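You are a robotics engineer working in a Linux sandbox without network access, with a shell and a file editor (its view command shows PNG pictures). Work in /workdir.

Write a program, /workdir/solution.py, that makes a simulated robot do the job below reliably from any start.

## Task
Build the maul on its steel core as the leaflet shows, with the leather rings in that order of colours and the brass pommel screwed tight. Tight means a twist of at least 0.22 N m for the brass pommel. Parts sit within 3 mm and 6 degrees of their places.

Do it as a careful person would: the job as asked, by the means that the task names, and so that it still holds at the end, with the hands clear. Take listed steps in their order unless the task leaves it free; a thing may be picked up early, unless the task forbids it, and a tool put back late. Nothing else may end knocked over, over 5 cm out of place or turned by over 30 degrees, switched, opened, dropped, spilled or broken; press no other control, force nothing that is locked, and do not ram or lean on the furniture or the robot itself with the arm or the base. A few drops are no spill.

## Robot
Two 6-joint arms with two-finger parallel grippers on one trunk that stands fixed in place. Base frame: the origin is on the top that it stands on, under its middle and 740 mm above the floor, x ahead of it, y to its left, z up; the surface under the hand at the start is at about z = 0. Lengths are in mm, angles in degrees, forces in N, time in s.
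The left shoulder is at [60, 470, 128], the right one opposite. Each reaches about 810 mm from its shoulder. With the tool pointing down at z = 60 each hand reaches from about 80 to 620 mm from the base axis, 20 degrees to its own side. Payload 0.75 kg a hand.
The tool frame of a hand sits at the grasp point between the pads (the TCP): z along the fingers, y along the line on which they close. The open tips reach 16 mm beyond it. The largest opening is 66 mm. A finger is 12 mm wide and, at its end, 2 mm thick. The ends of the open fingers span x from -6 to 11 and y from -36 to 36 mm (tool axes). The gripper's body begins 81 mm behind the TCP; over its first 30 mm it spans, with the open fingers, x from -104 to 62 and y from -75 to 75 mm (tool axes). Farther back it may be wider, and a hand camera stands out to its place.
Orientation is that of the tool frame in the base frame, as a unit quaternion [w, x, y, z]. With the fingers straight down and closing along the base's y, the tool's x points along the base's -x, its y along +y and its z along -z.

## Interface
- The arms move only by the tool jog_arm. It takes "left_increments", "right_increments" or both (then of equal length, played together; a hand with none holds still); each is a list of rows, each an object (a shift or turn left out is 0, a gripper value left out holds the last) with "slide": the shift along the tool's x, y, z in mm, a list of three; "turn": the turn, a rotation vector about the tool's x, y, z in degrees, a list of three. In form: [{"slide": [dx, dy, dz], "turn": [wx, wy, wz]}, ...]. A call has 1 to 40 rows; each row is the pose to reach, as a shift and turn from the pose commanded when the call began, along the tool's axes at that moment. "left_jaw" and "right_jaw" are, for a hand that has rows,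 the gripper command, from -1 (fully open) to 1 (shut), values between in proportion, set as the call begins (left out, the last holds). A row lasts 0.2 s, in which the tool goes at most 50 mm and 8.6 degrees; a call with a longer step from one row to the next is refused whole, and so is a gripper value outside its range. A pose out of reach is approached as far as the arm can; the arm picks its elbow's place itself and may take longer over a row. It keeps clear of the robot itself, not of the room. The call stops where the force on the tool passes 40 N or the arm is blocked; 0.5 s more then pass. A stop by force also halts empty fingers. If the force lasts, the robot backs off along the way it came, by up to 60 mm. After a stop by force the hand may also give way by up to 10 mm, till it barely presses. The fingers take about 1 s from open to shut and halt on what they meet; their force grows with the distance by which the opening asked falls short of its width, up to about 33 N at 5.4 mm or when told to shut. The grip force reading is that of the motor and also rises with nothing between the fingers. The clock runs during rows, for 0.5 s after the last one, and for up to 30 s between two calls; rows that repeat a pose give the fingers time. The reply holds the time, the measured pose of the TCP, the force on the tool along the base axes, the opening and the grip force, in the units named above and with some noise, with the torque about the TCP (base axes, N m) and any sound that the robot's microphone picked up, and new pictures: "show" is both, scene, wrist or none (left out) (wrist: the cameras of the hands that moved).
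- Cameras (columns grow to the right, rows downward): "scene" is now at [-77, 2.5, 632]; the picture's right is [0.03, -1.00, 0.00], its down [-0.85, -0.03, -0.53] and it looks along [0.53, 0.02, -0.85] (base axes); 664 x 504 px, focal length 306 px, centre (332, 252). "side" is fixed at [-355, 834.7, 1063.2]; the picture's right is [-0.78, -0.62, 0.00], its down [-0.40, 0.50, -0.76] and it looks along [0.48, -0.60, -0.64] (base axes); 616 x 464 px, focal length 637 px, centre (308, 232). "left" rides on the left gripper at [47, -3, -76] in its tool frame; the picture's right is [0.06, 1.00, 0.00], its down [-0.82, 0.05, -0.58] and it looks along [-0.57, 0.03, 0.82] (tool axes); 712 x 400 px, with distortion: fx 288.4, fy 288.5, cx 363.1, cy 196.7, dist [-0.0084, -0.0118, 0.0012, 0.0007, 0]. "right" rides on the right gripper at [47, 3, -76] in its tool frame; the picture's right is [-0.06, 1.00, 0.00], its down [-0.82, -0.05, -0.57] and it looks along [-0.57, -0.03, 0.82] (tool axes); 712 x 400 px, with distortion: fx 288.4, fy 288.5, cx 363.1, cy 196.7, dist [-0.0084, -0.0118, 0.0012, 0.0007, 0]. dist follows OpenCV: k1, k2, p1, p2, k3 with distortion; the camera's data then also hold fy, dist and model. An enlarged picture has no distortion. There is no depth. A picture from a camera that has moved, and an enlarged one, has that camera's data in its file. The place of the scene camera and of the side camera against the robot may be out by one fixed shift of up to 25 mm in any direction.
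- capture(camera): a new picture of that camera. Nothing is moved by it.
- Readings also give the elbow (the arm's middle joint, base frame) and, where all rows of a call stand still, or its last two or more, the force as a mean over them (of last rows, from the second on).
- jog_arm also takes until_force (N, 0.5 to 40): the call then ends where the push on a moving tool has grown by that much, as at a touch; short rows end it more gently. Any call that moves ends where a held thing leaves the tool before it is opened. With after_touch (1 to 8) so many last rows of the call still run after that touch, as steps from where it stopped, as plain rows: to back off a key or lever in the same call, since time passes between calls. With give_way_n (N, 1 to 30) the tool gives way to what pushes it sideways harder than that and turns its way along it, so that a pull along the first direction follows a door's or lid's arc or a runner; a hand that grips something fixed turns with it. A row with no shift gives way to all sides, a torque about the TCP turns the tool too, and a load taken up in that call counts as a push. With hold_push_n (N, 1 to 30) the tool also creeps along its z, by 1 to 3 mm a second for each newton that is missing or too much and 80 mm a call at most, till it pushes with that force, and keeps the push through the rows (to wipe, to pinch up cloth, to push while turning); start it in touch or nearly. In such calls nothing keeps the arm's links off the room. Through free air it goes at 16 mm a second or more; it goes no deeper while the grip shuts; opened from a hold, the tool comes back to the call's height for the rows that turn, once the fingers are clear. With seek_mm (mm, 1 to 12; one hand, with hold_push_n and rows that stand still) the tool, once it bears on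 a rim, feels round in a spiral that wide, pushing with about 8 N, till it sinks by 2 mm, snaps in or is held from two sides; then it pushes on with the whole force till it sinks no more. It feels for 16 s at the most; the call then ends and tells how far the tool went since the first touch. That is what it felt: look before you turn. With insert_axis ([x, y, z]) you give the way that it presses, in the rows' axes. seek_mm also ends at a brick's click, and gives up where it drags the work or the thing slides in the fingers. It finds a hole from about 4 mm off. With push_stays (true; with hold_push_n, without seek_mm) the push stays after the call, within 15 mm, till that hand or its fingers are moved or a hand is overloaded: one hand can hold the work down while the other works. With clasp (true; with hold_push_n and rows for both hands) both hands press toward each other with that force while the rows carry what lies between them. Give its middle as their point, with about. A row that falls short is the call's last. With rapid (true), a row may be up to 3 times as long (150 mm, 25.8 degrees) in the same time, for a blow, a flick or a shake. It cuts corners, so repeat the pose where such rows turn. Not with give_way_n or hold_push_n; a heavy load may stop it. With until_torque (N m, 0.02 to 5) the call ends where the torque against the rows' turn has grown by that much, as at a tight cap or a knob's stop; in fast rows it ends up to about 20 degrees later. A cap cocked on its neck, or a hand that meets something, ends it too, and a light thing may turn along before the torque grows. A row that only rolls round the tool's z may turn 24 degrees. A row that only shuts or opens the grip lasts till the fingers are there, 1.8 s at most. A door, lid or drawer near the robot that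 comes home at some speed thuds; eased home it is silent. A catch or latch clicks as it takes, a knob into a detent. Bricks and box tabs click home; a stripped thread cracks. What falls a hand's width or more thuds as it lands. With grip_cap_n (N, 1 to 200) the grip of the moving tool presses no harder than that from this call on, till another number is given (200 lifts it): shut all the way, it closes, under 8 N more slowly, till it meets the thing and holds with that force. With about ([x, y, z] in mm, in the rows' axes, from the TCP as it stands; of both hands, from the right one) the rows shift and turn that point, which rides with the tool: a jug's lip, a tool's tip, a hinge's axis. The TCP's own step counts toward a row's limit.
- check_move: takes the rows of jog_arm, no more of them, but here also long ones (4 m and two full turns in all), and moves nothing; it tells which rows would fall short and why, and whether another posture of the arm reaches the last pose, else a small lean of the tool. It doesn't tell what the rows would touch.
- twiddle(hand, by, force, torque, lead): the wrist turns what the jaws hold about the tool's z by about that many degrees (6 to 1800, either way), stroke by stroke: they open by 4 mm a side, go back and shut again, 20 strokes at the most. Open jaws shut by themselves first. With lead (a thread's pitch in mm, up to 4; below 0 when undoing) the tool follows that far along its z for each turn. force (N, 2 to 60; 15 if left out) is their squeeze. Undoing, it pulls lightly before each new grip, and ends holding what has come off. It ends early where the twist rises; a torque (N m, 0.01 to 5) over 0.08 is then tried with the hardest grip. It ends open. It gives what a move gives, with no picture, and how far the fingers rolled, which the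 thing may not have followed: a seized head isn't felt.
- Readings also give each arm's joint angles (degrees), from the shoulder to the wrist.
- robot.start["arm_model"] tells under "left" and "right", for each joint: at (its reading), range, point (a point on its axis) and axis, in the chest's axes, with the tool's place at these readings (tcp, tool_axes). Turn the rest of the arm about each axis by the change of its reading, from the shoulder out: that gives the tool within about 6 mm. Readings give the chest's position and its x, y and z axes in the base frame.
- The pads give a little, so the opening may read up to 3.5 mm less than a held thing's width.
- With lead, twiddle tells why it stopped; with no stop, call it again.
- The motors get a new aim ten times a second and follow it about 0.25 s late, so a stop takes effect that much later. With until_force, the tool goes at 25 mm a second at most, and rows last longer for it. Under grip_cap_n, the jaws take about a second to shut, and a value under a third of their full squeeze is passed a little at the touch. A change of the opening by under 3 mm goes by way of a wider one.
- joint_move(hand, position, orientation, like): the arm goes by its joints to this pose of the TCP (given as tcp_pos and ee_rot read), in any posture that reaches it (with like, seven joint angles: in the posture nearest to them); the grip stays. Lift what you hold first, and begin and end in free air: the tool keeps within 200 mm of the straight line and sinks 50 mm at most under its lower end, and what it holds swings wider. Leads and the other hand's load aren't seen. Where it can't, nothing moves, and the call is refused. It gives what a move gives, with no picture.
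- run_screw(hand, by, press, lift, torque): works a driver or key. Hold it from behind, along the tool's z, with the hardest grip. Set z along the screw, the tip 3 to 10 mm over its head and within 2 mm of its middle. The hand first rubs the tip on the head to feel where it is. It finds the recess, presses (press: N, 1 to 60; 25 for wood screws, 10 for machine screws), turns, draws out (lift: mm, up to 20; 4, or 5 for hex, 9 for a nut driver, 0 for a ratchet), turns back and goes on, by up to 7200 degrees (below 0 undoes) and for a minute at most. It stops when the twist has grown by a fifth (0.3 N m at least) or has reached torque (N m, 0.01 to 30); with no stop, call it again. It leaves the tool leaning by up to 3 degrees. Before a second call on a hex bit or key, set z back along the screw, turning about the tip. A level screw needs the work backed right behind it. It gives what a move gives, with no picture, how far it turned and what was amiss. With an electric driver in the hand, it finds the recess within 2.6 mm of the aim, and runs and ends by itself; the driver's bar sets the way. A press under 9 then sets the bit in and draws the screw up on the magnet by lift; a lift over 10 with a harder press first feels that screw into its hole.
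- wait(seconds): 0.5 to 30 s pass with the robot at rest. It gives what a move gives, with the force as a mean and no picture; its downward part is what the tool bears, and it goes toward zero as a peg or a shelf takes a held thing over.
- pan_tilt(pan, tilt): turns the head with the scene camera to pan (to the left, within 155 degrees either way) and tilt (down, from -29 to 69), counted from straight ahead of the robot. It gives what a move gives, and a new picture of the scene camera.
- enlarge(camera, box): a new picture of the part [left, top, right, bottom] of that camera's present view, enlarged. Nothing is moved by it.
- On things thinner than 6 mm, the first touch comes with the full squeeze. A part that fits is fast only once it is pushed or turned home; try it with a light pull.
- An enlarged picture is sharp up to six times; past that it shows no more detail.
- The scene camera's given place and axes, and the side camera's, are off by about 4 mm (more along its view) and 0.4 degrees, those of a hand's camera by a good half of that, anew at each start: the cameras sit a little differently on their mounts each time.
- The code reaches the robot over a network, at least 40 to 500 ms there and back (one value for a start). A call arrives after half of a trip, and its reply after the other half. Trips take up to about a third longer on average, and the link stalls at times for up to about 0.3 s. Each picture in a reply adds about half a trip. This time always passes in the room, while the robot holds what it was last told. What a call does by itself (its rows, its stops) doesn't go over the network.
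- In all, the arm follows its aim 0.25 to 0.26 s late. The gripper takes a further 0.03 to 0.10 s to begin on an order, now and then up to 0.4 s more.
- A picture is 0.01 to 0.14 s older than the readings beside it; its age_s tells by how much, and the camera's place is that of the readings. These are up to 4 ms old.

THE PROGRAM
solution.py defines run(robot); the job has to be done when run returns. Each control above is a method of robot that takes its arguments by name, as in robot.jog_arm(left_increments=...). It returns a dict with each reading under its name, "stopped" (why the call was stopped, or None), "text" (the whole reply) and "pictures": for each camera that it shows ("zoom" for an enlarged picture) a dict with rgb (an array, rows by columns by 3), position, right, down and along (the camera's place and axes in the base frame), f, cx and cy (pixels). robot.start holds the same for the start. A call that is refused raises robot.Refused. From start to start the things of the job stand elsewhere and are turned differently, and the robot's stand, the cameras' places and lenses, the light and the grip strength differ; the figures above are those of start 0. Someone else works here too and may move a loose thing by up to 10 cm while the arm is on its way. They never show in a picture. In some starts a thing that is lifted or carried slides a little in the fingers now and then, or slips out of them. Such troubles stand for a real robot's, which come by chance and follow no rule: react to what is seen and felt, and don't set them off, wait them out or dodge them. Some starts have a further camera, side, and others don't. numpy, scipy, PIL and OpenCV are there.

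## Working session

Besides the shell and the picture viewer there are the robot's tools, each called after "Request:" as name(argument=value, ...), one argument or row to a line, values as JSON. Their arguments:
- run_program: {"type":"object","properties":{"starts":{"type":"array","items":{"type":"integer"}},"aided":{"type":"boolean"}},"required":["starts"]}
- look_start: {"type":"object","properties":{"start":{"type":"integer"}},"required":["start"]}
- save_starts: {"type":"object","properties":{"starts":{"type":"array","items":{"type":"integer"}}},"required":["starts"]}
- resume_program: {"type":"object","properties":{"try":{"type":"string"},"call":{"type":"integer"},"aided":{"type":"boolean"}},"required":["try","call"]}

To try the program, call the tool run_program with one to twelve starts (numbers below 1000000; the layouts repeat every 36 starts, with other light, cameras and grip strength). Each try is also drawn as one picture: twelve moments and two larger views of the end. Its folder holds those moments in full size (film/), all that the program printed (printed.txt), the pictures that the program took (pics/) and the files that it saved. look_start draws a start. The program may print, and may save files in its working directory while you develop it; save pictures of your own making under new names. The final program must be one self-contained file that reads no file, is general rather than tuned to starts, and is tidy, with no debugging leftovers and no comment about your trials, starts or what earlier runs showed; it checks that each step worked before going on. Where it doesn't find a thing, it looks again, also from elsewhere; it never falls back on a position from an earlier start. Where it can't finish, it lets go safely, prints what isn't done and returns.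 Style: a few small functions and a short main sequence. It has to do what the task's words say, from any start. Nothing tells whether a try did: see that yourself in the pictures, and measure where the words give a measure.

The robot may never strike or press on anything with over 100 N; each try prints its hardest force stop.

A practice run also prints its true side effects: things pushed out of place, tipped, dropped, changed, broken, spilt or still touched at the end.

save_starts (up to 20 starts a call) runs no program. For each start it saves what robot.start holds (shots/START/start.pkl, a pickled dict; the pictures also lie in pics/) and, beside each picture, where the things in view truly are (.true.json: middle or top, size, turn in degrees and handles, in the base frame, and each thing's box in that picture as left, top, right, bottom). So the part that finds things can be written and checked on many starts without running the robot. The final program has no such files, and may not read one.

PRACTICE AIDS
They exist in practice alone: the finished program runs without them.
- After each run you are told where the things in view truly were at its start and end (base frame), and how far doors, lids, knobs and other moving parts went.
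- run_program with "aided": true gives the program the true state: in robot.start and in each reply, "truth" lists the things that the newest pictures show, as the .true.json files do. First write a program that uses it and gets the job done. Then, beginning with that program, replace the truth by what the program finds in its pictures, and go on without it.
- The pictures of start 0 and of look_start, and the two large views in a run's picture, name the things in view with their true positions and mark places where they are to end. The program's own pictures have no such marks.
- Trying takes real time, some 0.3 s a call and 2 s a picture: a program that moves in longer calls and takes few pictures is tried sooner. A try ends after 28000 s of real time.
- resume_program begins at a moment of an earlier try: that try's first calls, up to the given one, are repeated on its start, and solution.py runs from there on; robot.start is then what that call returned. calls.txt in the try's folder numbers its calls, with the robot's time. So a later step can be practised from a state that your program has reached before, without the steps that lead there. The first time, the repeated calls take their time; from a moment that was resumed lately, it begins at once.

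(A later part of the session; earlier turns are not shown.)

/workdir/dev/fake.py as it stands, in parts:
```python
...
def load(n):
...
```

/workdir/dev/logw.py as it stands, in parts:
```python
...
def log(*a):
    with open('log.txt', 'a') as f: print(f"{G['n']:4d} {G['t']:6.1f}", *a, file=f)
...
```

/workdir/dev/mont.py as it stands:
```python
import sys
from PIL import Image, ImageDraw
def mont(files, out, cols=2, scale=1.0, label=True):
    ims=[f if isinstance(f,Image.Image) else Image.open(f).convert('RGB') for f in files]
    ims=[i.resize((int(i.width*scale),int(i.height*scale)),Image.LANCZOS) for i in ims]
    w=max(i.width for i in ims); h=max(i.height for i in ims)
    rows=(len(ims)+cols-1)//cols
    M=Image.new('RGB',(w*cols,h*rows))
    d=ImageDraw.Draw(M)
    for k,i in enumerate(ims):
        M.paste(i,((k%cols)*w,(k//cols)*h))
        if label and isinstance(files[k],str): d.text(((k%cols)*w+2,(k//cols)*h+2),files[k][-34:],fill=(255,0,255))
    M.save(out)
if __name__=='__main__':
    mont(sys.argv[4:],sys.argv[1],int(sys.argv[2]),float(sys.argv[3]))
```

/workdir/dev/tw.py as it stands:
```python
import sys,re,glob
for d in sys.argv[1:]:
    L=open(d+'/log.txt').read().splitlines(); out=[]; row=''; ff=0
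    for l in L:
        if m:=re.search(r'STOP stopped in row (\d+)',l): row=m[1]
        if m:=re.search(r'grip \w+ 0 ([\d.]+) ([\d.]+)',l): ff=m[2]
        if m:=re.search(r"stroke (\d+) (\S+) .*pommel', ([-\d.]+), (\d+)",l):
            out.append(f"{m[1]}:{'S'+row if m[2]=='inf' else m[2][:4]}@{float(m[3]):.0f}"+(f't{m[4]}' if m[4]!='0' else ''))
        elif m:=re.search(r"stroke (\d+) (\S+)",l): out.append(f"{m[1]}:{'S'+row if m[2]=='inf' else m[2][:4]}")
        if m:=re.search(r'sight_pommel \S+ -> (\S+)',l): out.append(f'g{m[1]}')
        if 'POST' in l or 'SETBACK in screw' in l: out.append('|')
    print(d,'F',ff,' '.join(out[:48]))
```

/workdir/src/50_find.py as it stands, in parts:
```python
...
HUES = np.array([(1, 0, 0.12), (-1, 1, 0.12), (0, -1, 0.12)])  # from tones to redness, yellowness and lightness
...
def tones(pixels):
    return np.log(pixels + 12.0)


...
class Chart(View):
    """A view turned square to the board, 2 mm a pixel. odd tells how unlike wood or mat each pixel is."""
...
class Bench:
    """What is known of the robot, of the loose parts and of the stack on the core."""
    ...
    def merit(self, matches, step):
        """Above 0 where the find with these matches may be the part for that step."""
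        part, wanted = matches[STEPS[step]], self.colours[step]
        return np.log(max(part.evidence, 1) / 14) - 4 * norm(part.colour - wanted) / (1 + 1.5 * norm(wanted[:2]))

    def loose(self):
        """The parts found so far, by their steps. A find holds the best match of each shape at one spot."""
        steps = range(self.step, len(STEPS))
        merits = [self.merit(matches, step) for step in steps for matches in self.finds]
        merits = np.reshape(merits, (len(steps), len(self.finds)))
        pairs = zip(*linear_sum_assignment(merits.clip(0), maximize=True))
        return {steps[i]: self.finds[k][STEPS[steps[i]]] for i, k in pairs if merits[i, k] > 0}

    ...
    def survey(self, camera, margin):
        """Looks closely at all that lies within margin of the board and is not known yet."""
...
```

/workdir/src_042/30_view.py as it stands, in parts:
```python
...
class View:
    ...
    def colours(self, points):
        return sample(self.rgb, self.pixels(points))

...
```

```bash
cd /workdir && python3 dev/tw.py runs/049_start* | cut -c1-260; grep -B1 -A14 "===== 8" runs/049_start24/log.txt | cut -c1-210 | head -34
```

```text
runs/049_start109 F 32.7 g7.1 g7.0 g7.2 g6.9 g5.0 g3.6 g0.7 36:0.21@-129 36:0.24@-164 36:0.25@160 36:0.19@125 36:0.24@90 g0.0 36:0.22@54 36:0.23@19 36:0.28@-16 36:0.25@-51 36:0.29@-85 g0.1 36:0.5@-119 20:S7@-135 20:0.65@-136 g-0.8 36:0.47@-152 | 16:0.51@-152 1
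runs/049_start111 F 33.0 g7.5 g7.5 g7.6 g7.0 g4.9 g2.7 g0.1 36:0.25@-112 36:0.25@-149 36:0.26@175 36:0.26@139 36:0.24@103 g0.0 36:0.2@66 36:0.28@30 36:0.44@-5 36:S11@-33 20:S7@-34 g-0.2 20:S7@-35 g-0.3 36:0.8@-39 | 16:0.73@-39 16:0.81@-39
runs/049_start114 F 25.4 g7.7 g6.9 g6.9 g7.1 g5.0 g2.5 36:0.39@-156 g0.4 36:0.36@169 36:0.29@134 36:0.33@99 36:0.33@64 36:0.34@29 g-0.3 36:0.32@-6 36:0.3@-40 36:0.36@-75 36:0.33@-110 36:0.27@-142 g-0.8 36:0.39@-174 36:0.55@150 20:0.36@143 36:S7@132 20:0.89@121
runs/049_start118 F 32.7 g7.4 g7.0 g7.0 g7.2 g4.7 g2.6 g0.2 36:0.27@-31 36:0.26@-68 36:0.28@-106 36:0.19@-142 36:0.23@-179 g-0.6 36:0.28@145 36:0.26@108 36:0.35@72 36:0.54@37 20:0.5@24 g-0.8 20:0.89@6 g-1.2 36:S3@6 | 16:0.88@5 16:0.84@3
runs/049_start121 F 24.5 g8.7 g8.1 g7.0 g7.5 g7.1 g5.1 g3.0 g0.4 36:0.32@-38 36:0.32@-73 36:0.29@-109 36:0.33@-145 36:0.28@179 g0.5 36:0.37@144 36:0.29@108 36:0.32@72 36:0.3@37 36:0.39@2 g-0.3 36:0.79@-33 20:S8@-36 20:S8@-36 g-0.3 36:S3@-37 | 16:0.68@-38 16:0.
runs/049_start124 F 32.6 g10.1 g10.4 g7.4 g7.3 g7.3 g7.4 g5.0 g3.1 g0.6 36:0.31@170 36:0.22@136 36:0.23@102 36:0.24@68 36:0.27@34 g0.2 36:0.25@-1 36:0.25@-35 36:0.26@-70 36:0.3@-105 36:0.28@-140 g-1.1 36:0.55@-175 20:0.61@-179 20:S3@177 g-1.0 36:S3@176 | 16:0.
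runs/049_start130 F 33.2 g7.3 g7.1 g7.1 g7.5 g5.0 g2.8 g-0.0 36:0.33@116 36:0.3@81 36:0.32@45 36:0.26@9 36:0.35@-27 g-0.2 36:0.32@-62 36:0.32@-98 36:0.31@-134 36:0.37@-170 36:0.7@157 g-0.2 20:S5@151 20:S6@151 g-0.4 36:0.85@144 | 16:0.91@144 16:0.86@144
runs/049_start133 F 26.8 g7.5 g7.4 g7.1 g7.2 g4.8 g4.1 g0.2 36:0.34@145 36:0.34@115 36:0.3@79 36:0.29@44 36:0.31@8 g-0.2 36:0.32@-27 36:0.31@-63 36:0.29@-99 36:0.32@-135 36:0.34@-172 g-0.8 36:0.46@153 36:0.71@118 20:0.7@117 20:S8@117 g-1.0 36:S3@116 | 16:0.62@
runs/049_start21 F 27.2 g7.6 g7.2 g7.3 g7.0 g5.2 g3.5 g0.3 36:0.23@-113 36:0.23@-146 36:0.25@-176 36:0.24@149 36:0.25@114 g-0.0 36:0.25@78 36:0.28@43 36:0.29@7 36:0.26@-29 36:0.29@-65 g-1.1 36:0.53@-100 20:0.51@-102 20:0.52@-103 g-1.1 36:S5@-115 | 16:0.35@-116
runs/049_start24 F 23.0 g7.5 g7.3 g7.1 g7.2 g4.7 g2.7 g0.5 36:0.29@140 36:0.26@104 36:0.33@68 36:0.24@32 36:0.32@-4 g-0.5 36:0.28@-40 36:0.28@-76 36:0.29@-112 36:0.36@-148 36:0.72@-179 g-0.8 20:S8@179 20:0.75@179 g-1.4 36:0.72@178 | 16:0.68@178 16:0.57@178
runs/049_start27 F 32.8 g6.9 g7.0 g6.8 g7.2 g4.8 g2.5 36:0.19@178 g0.4 36:0.27@144 36:0.3@109 36:0.25@77 36:0.27@42 36:0.29@7 g-0.2 36:0.27@-28 36:0.3@-64 36:0.26@-99 36:0.27@-135 36:0.31@-170 g-0.6 36:0.24@154 36:0.31@118 36:0.53@83 20:0.27@77 36:S4@69 g-1.2 
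runs/049_start28 F 20.2 g7.7 g7.6 g7.2 g7.1 g5.3 g3.4 g0.8 36:0.26@-144 36:0.24@-179 36:0.22@144 36:0.24@108 36:0.21@72 g0.0 36:0.22@36 36:0.24@1 36:0.23@-36 36:0.28@-71 36:0.3@-107 g-0.9 36:0.54@-142 20:0.54@-144 20:0.45@-144 g-0.8 36:S3@-152 | 16:0.34@-152 1
 360  703.5   next_part ok
 360  703.5   plan_grasp ===== 8 ferrule left [ -81.   40.   71.   16.   60. -101.] lean 15
 362  720.6      d146 sight_part<pick left ferrule 0.45 exp [195.3 -71.    8.1] off [-0.2 -0.2  3.9] 5.7 true [196. -69.  15.] tilt 42 core tilt 0 0.4s
 362  720.6      d147 sight_part<pick left ferrule 0.68 exp [195.3 -71.    8.1] off [2.  0.8 4.2] 25.9 true [196. -69.  15.] tilt 42 core tilt 0 0.3s
 362  720.6   learn_sag left [-81.  36.  70.  15.  65. -99.] [ 0.3  0.7 -0.1 -0.6  0.2 -0.4]
 364  727.5   settle left True [ 0.2 -1.4 -2.5] 0.2
 365  727.5      d148 sight_part<pick left ferrule 0.55 exp [195.3 -71.    8.1] off [-2.1  0.   4.2] 11.9 true [196. -69.  15.] tilt 42 core tilt 0 0.2s
 365  727.5   learn_sag left [ -90.   47.   62.   41.   77. -117.] [ 0.5  1.1 -0.1 -0.6 -0.2 -0.4]
 367  731.7    TEXT left hand out of reach, approached as far as the arm can: row 1 (row 1: the arm would meet the robot's body; short by 7.0 mm and 0.0 degrees)
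 367  731.7    PIN
 367  731.7    REFUSED it found no way there; nothing moved
 368  733.1    TEXT left hand out of reach, approached as far as the arm can: row 1 (row 1: the arm would meet the robot's body; short by 5.0 mm and 0.0 degrees)
 368  733.1    PIN
 368  733.1    REFUSED it found no way there; nothing moved
 369  734.4    TEXT left hand out of reach, approached as far as the arm can: row 1 (row 1: the arm would meet the robot's body; short by 5.0 mm and 0.0 degrees)
 369  734.4    PIN
--
 383  747.6   next_part ok
 383  747.6   plan_grasp ===== 8 ferrule right [ 75.  13. 116.  -9.  32. -75.] lean 35
 385  764.5      d155 sight_part<pick right ferrule 0.63 exp [195.8 -69.4  14.4] off [ 0.3 -0.1  1.4] 0.7 true [196. -69.  15.] tilt 42 core tilt 0 0.5s
 385  764.5   learn_sag right [ 75.   8. 115.  -8.  40. -76.] [ 0.8  1.3 -0.6 -2.  -0.9 -1.6]
 387  768.2   settle right True [1.3 3.  0.1] 0.7
 388  768.2      d156 sight_part<pick right ferrule 0.71 exp [195.8 -69.4  14.4] off [ 0.4  0.1 -0.8] 1.0 true [196. -69.  15.] tilt 42 core tilt 0 0.3s
 388  768.2   learn_sag right [ 75.  10. 116.  -7.  37. -76.] [ 0.7  1.2 -0.7 -1.6 -0.6 -1.2]
 391  773.4   settle right True [0.8 0.2 0.1] 0.2
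 392  774.8   grip right 0 32.2 22.7
 394  776.5      d157 sight_part<check_load right ferrule 0.76 exp [192.4 -75.5  58. ] off [-0.8 -1.4 -0.4] 4.3 true [191. -77.  58.] tilt 38 core tilt 0 0.3s
 394  776.5   check_load [11.3  1.3 16.4] [-29.5  -2.  -49.1]
 394  776.5   pick ok
 400  789.2   settle right True [-0.5  0.3 -3.9] 1.8
 402  791.9      d158 find_tip<sight_over_core left tip 0.66 exp [310.1  55.5 231. ] off [-0.7 -1.3  0. ] 1.3  core tilt 0 0.5s
 402  791.9      d159 sight_over_core<g left ferrule 0.66 exp [310.3  55.2 265.7] off [-0.4  1.1 -0.5] 0.3 true [310.  55. 266.] tilt 2 core tilt 0 0.2s
 403  798.6   travel OFF left [-7.1 -2.6 13.6] 3.2
```

```bash
cd /workdir; grep "survey" runs/049_start28/log.txt | cut -c1-330 | head -5; for f in runs/049_start*; do echo $f $(grep survey $f/log.txt | sed -E 's/.*survey (\w+) ([0-9]+) \[[^]]*\] ([0-9]+).*/\1\2:\3/' | sed 's/head96://' | tr '\n' ' '); done; ls runs/049_start28/pics | grep png | sed -n 5,16p
```

```text
  25   11.9   survey head 96 [360.4   3.4 231. ] 10 {0: ([440, 208, 47], 0, 1.6), 1: ([215, 61, 7], 0, 2.2), 2: ([317, 330, 8], 0, 2.0), 3: ([235, 248, 8], 0, 2.3), 4: ([488, 42, 8], 0, 1.3), 5: ([324, -55, 20], 0, 2.0), 6: ([492, -148, 8], 0, 1.6), 7: ([218, -156, 8], 0, 1.9), 9: ([441, 114, 29], 131, 0.6)}
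  44   88.9   survey head 96 [360.4   3.4 231. ] 11 {0: ([440, 208, 47], 0, 1.6), 1: ([215, 61, 7], 0, 2.2), 2: ([317, 330, 8], 0, 2.0), 3: ([235, 248, 8], 0, 2.3), 4: ([488, 42, 8], 0, 1.3), 5: ([324, -55, 20], 0, 2.0), 6: ([492, -148, 8], 0, 1.6), 7: ([218, -156, 8], 0, 1.9), 9: ([441, 114, 29], 131, 0.6)}
  85  155.9   survey head 96 [360.4   3.4 231. ] 11 {1: ([215, 61, 7], 0, 2.2), 2: ([317, 330, 8], 0, 2.0), 3: ([235, 248, 8], 0, 2.3), 4: ([488, 42, 8], 0, 1.3), 5: ([324, -55, 20], 0, 2.0), 6: ([492, -148, 8], 0, 1.6), 7: ([218, -156, 8], 0, 1.9), 9: ([441, 114, 29], 131, 0.6)}
 124  215.7   survey head 96 [360.4   3.4 231. ] 11 {2: ([317, 330, 8], 0, 2.0), 3: ([235, 248, 8], 0, 2.3), 4: ([488, 42, 8], 0, 1.3), 5: ([324, -55, 20], 0, 2.0), 6: ([492, -148, 8], 0, 1.6), 7: ([218, -156, 8], 0, 1.9), 9: ([441, 114, 29], 131, 0.6)}
 164  278.3   survey head 96 [360.4   3.4 231. ] 11 {3: ([235, 248, 8], 0, 2.3), 4: ([488, 42, 8], 0, 1.3), 5: ([324, -55, 20], 0, 2.0), 6: ([492, -148, 8], 0, 1.6), 7: ([218, -156, 8], 0, 1.9), 9: ([441, 114, 29], 131, 0.6)}
runs/049_start109 10 10 9 8 7 6 6 5 4 3 2 1
runs/049_start111 10 10 9 8 7 6 5 4 3 2 1
runs/049_start114 10 10 9 8 7 6 5 4 3 2 1
runs/049_start118 10 10 9 8 7 6 5 4 3 2 1
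runs/049_start121 10 10 9 8 7 6 5 4 3 2 1
runs/049_start124 9 9 8 7 head200:7 left200:8 7 6 5 4 3 2 1
runs/049_start130 10 10 9 8 7 6 5 4 3 2 1
runs/049_start133 10 10 10 9 8 7 6 5 4 3 2 1
runs/049_start21 10 10 9 8 7 6 6 5 4 3 2 1
runs/049_start24 10 10 9 8 7 7 6 5 4 3 2 2 1
runs/049_start27 10 10 9 8 7 6 5 4 3 2 1
runs/049_start28 10 11 11 11 11 11 15 17 20 21 24 27 28 32 32
001_zoom.png
005_zoom.png
009_scene.png
010_zoom.png
011_zoom.png
012_zoom.png
013_zoom.png
014_zoom.png
015_zoom.png
016_zoom.png
017_zoom.png
018_zoom.png
```

```bash
cd /workdir && cat > dev/s1.py <<'EOF'
exec(open('/workdir/dev/fake.py').read())
n=int(sys.argv[1]); b,T=load(n); ims=[]
def init(s,view,board,margin,hiding,_f=Chart.__init__):
    _f(s,view,board,margin,hiding)
    im=s.rgb.copy(); im[~s.shown]//=2; im[~s.shown,2]=120
    ims.append(cv2.resize(np.hstack([im[...,::-1],np.dstack(3*[np.uint8(s.odd*600)])]),None,fx=1.68,fy=1.68))
Chart.__init__=init
Bench.inspect=lambda s,c,ch,p,u: cv2.circle(u,p,11,0,-1)
b.survey(b.head,96)
cv2.imwrite('/tmp/m1.png',np.hstack(ims)); print(b.colours.round(2).tolist())
EOF
python3 dev/s1.py 28; python3 dev/mont.py /tmp/m2.png 4 0.5 runs/049_start28/pics/0{15,16,17,18,19,20,21,22,23,24,25,45}_zoom.png; python3 -c "
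import cv2,numpy as np
a,b=cv2.imread('/tmp/m1.png'),cv2.imread('/tmp/m2.png'); a=cv2.resize(a,(b.shape[1],a.shape[0])); cv2.imwrite('/tmp/m.png',np.vstack([a,b]))"; grep "survey" runs/049_start28/log.txt | cut -c1-330 | tail -8
```

```text
[[0.0, 0.02, -0.02], [0.07, 0.48, -0.09], [0.43, 0.03, -0.37], [0.46, 0.5, -0.22], [-0.1, -0.16, -0.41], [0.88, -0.14, -0.29], [0.04, 0.16, -0.05], [0.28, 0.0, -0.33], [-0.01, -0.0, -0.0], [0.04, 0.37, -0.07]]
 294  454.3   survey head 96 [360.4   3.4 231. ] 17 {6: ([492, -148, 8], 0, 1.6), 7: ([218, -156, 8], 0, 1.9), 8: ([474, 113, 16], 48, 0.4), 9: ([233, -9, 17], 117, 0.3)}
 312  476.6   survey head 96 [360.4   3.4 231. ] 20 {6: ([527, -198, 8], 0, 1.7), 7: ([218, -156, 8], 0, 1.9), 8: ([474, 113, 16], 48, 0.4), 9: ([231, -232, 11], 0, 0.3)}
 355  538.0   survey head 96 [360.4   3.4 231. ] 21 {7: ([218, -156, 8], 0, 1.9), 8: ([474, 113, 16], 48, 0.4), 9: ([233, -9, 17], 117, 0.4)}
 398  600.6   survey head 96 [360.4   3.4 231. ] 24 {8: ([474, 113, 16], 48, 0.4), 9: ([233, -9, 17], 117, 0.4)}
 431  640.5   survey head 96 [360.4   3.4 231. ] 27 {8: ([468, 116, 17], 0, 1.6), 9: ([233, -162, 17], 117, 0.4)}
 475  703.2   survey head 96 [360.4   3.4 231. ] 28 {9: ([233, -162, 17], 117, 0.4)}
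 505  739.3   survey head 96 [360.4   3.4 231. ] 32 {9: ([233, -114, 17], 117, 0.5)}
 534  772.1   survey head 96 [360.4   3.4 231. ] 32 {9: ([231, -232, 11], 0, 0.4)}Traceback (most recent call last):
  File "/workdir/dev/mont.py", line 15, in <module>
    mont(sys.argv[4:],sys.argv[1],int(sys.argv[2]),float(sys.argv[3]))
    ~~~~^^^^^^^^^^^^^^^^^^^^^^^^^^^^^^^^^^^^^^^^^^^^^^^^^^^^^^^^^^^^^^
  File "/workdir/dev/mont.py", line 4, in mont
    ims=[f if isinstance(f,Image.Image) else Image.open(f).convert('RGB') for f in files]
                                             ~~~~~~~~~~^^^
    fp = builtins.open(filename, "rb")
FileNotFoundError: [Errno 2] No such file or directory: 'runs/049_start28/pics/019_zoom.png'
[ WARN:0@0.013] global loadsave.cpp:275 findDecoder imread_('/tmp/m2.png'): can't open/read file: check file path/integrity
Traceback (most recent call last):
  File "<string>", line 3, in <module>
    a,b=cv2.imread('/tmp/m1.png'),cv2.imread('/tmp/m2.png'); a=cv2.resize(a,(b.shape[1],a.shape[0])); cv2.imwrite('/tmp/m.png',np.vstack([a,b]))
                                                                             ^^^^^^^
AttributeError: 'NoneType' object has no attribute 'shape'
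```

View /tmp/m.png

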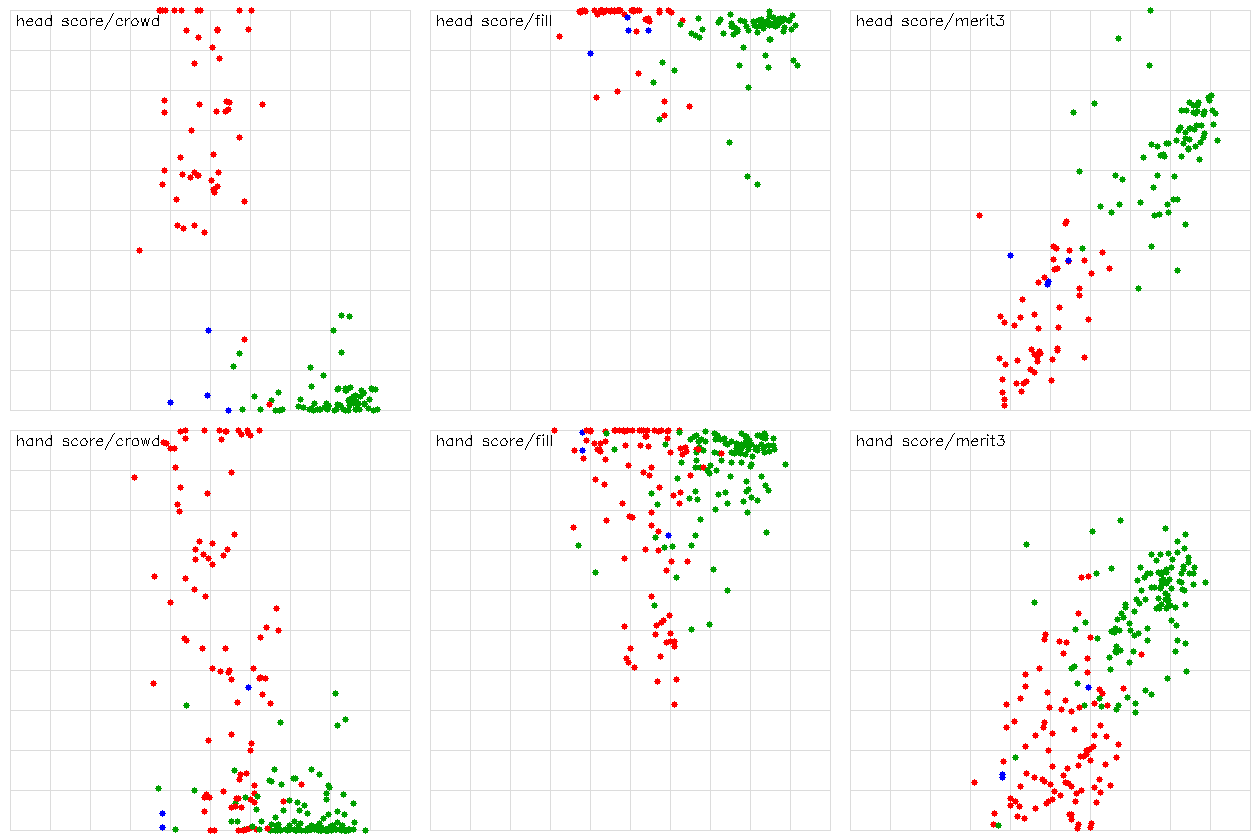

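```bash
cd /workdir && python3 dev/mont.py /tmp/m2.png 4 0.5 $(ls runs/049_start28/pics/0[12]*_zoom.png | sed -n 6,17p); python3 -c "
import cv2,numpy as np
a,b=cv2.imread('/tmp/m1.png'),cv2.imread('/tmp/m2.png'); a=cv2.resize(a,(b.shape[1],a.shape[0])); cv2.imwrite('/tmp/m.png',np.vstack([a,b]))"
```

```text
(no output)
```

View /tmp/m.png

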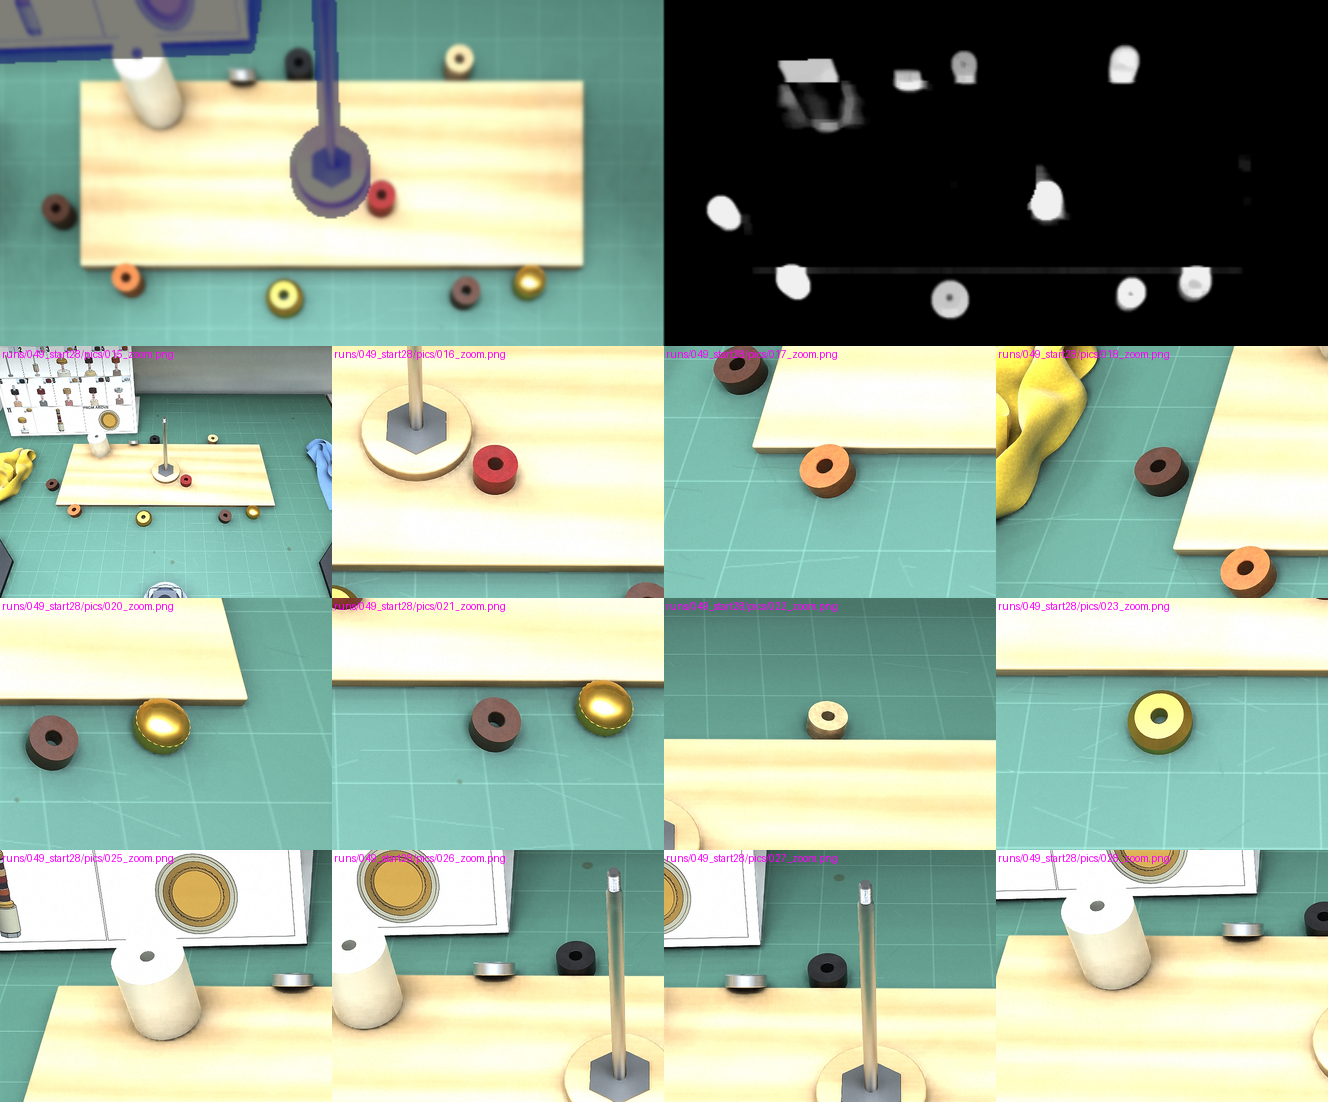

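```bash
cd /workdir && cat > dev/s4.py <<'EOF'
exec(open('/workdir/dev/fake.py').read())
np.set_printoptions(precision=2)
def init(s,view,board,margin,hiding,_f=Chart.__init__):
    _f(s,view,board,margin,hiding)
    c=tones(s.rgb)@HUES; m=s.shown.copy(); m[margin//2-3:-margin//2+5,margin//2-3:-margin//2+3]=0
    print(N,'white',s.white,'mat',np.median(c[m],axis=0)-s.white,'woodrgb',np.median(s.rgb[margin//2:-margin//2,margin//2:-margin//2].reshape(-1,3),axis=0))
Chart.__init__=init
for N in sys.argv[1:]:
    b,T=load(N); b.survey(b.head,96)
    print('  ',len(b.finds),*[f'{s}:{np.log(p.evidence/14):.1f}/{b.merit({p.shape:p},s):.1f}' for s,p in b.loose().items()])
    print('  ',*[f'{s}:{p.colour-b.colours[s]}' for s,p in b.loose().items() if s in (0,1,4,6,8,9)])
EOF
export OMP_NUM_THREADS=1 OPENBLAS_NUM_THREADS=1; python3 dev/s4.py 20 21 22 23 > /tmp/a.txt & python3 dev/s4.py 24 27 28 31 > /tmp/b.txt; wait; cat /tmp/a.txt /tmp/b.txt
```

```text
20 white [-0.1   0.01  1.98] mat [-0.28  0.15 -0.2 ] woodrgb [254. 243. 183.]
   10 0:2.7/2.2 1:3.0/2.4 2:2.5/2.0 3:2.5/2.2 4:2.4/1.6 5:2.4/2.1 6:2.5/1.8 7:2.4/1.9 8:2.0/1.5 9:1.7/0.8
   0:[ 0.09 -0.02  0.05] 1:[ 0.22 -0.05 -0.16] 4:[ 0.17  0.14 -0.09] 6:[ 0.18  0.1  -0.07] 8:[ 0.08  0.01 -0.09] 9:[ 0.26  0.28 -0.12]
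21 white [-0.02 -0.02  1.91] mat [-0.37  0.1  -0.21] woodrgb [216. 190. 150.]
   10 0:3.4/3.1 1:2.7/1.7 2:2.4/2.0 3:2.4/2.2 4:2.2/1.4 5:2.5/2.3 6:2.3/2.0 7:2.4/2.0 8:2.0/1.7 9:1.9/0.9
   0:[-0.01  0.02  0.07] 1:[ 0.13  0.29 -0.22] 4:[-0.    0.16 -0.18] 6:[0.07 0.07 0.05] 8:[-0.01 -0.05 -0.06] 9:[ 0.24  0.3  -0.17]
22 white [-0.05  0.03  1.96] mat [-0.31  0.1  -0.22] woodrgb [252. 228. 170.]
   10 0:3.3/3.0 1:3.0/2.3 2:2.5/2.0 3:2.5/2.3 4:2.4/2.0 5:2.5/2.3 6:2.4/1.7 7:2.1/1.8 8:1.9/1.5 9:1.8/0.9
   0:[ 0.04 -0.    0.06] 1:[ 0.25  0.09 -0.08] 4:[ 0.06  0.11 -0.03] 6:[ 0.13  0.14 -0.05] 8:[ 0.02 -0.01 -0.1 ] 9:[ 0.18  0.24 -0.26]
23 white [0.05 0.09 1.85] mat [-0.4   0.09 -0.21] woodrgb [198. 162. 111.]
   10 0:3.3/3.2 1:2.9/2.1 2:2.4/2.0 3:2.4/2.3 4:2.3/1.9 5:2.4/2.2 6:1.9/1.6 7:2.4/2.1 8:2.1/1.9 9:1.9/1.5
   0:[-0.02  0.02  0.02] 1:[ 0.16  0.22 -0.19] 4:[ 0.06  0.07 -0.05] 6:[0.07 0.04 0.05] 8:[-0.03 -0.05  0.01] 9:[ 0.2  -0.08 -0.06]
24 white [0.05 0.05 1.94] mat [-0.35  0.1  -0.21] woodrgb [249. 204. 150.]
   10 0:2.8/2.3 1:2.9/2.0 2:2.4/2.1 3:1.6/1.2 4:2.0/1.5 5:2.4/2.2 6:1.8/1.5 7:2.5/2.1 8:2.2/1.6 9:1.9/1.2
   0:[0.06 0.12 0.  ] 1:[-0.1  -0.36  0.13] 4:[-0.03  0.11 -0.12] 6:[0.06 0.06 0.05] 8:[-0.03 -0.04 -0.14] 9:[ 0.2   0.21 -0.14]
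27 white [-0.02 -0.04  1.95] mat [-0.35  0.12 -0.21] woodrgb [240. 212. 169.]
   11 0:3.1/2.8 1:2.9/2.0 2:2.4/2.2 3:2.5/2.2 4:2.4/2.1 5:2.5/2.3 6:2.3/2.0 7:2.5/2.0 8:2.2/2.0 9:2.0/1.0
   0:[0.04 0.03 0.06] 1:[ 0.19  0.29 -0.14] 4:[ 0.04  0.06 -0.04] 6:[0.06 0.06 0.04] 8:[ 0.02 -0.03 -0.05] 9:[ 0.24  0.32 -0.16]
28 white [-0.13 -0.03  1.99] mat [-0.28  0.12 -0.2 ] woodrgb [254. 251. 197.]
   10 0:2.6/1.8 1:3.0/2.2 2:2.5/2.1 3:2.5/2.2 4:2.2/1.4 5:2.5/2.1 6:1.7/0.8 7:2.4/2.0 9:1.7/1.3
   0:[ 0.15  0.13 -0.  ] 1:[ 0.23  0.11 -0.2 ] 4:[ 0.17  0.14 -0.08] 6:[ 0.22  0.15 -0.03] 9:[ 0.16 -0.09  0.03]
31 white [-0.08 -0.05  1.94] mat [-0.37  0.11 -0.19] woodrgb [223. 212. 171.]
   10 0:2.9/2.7 1:2.8/1.9 2:2.3/1.9 3:2.5/2.2 4:2.4/1.9 5:2.5/2.3 6:2.4/2.1 7:2.3/1.9 8:2.0/1.5 9:1.6/0.8
   0:[0.   0.02 0.03] 1:[ 0.17  0.28 -0.22] 4:[ 0.12  0.09 -0.01] 6:[-0.   -0.02  0.1 ] 8:[-0.01 -0.02 -0.11] 9:[ 0.13  0.26 -0.22]
```

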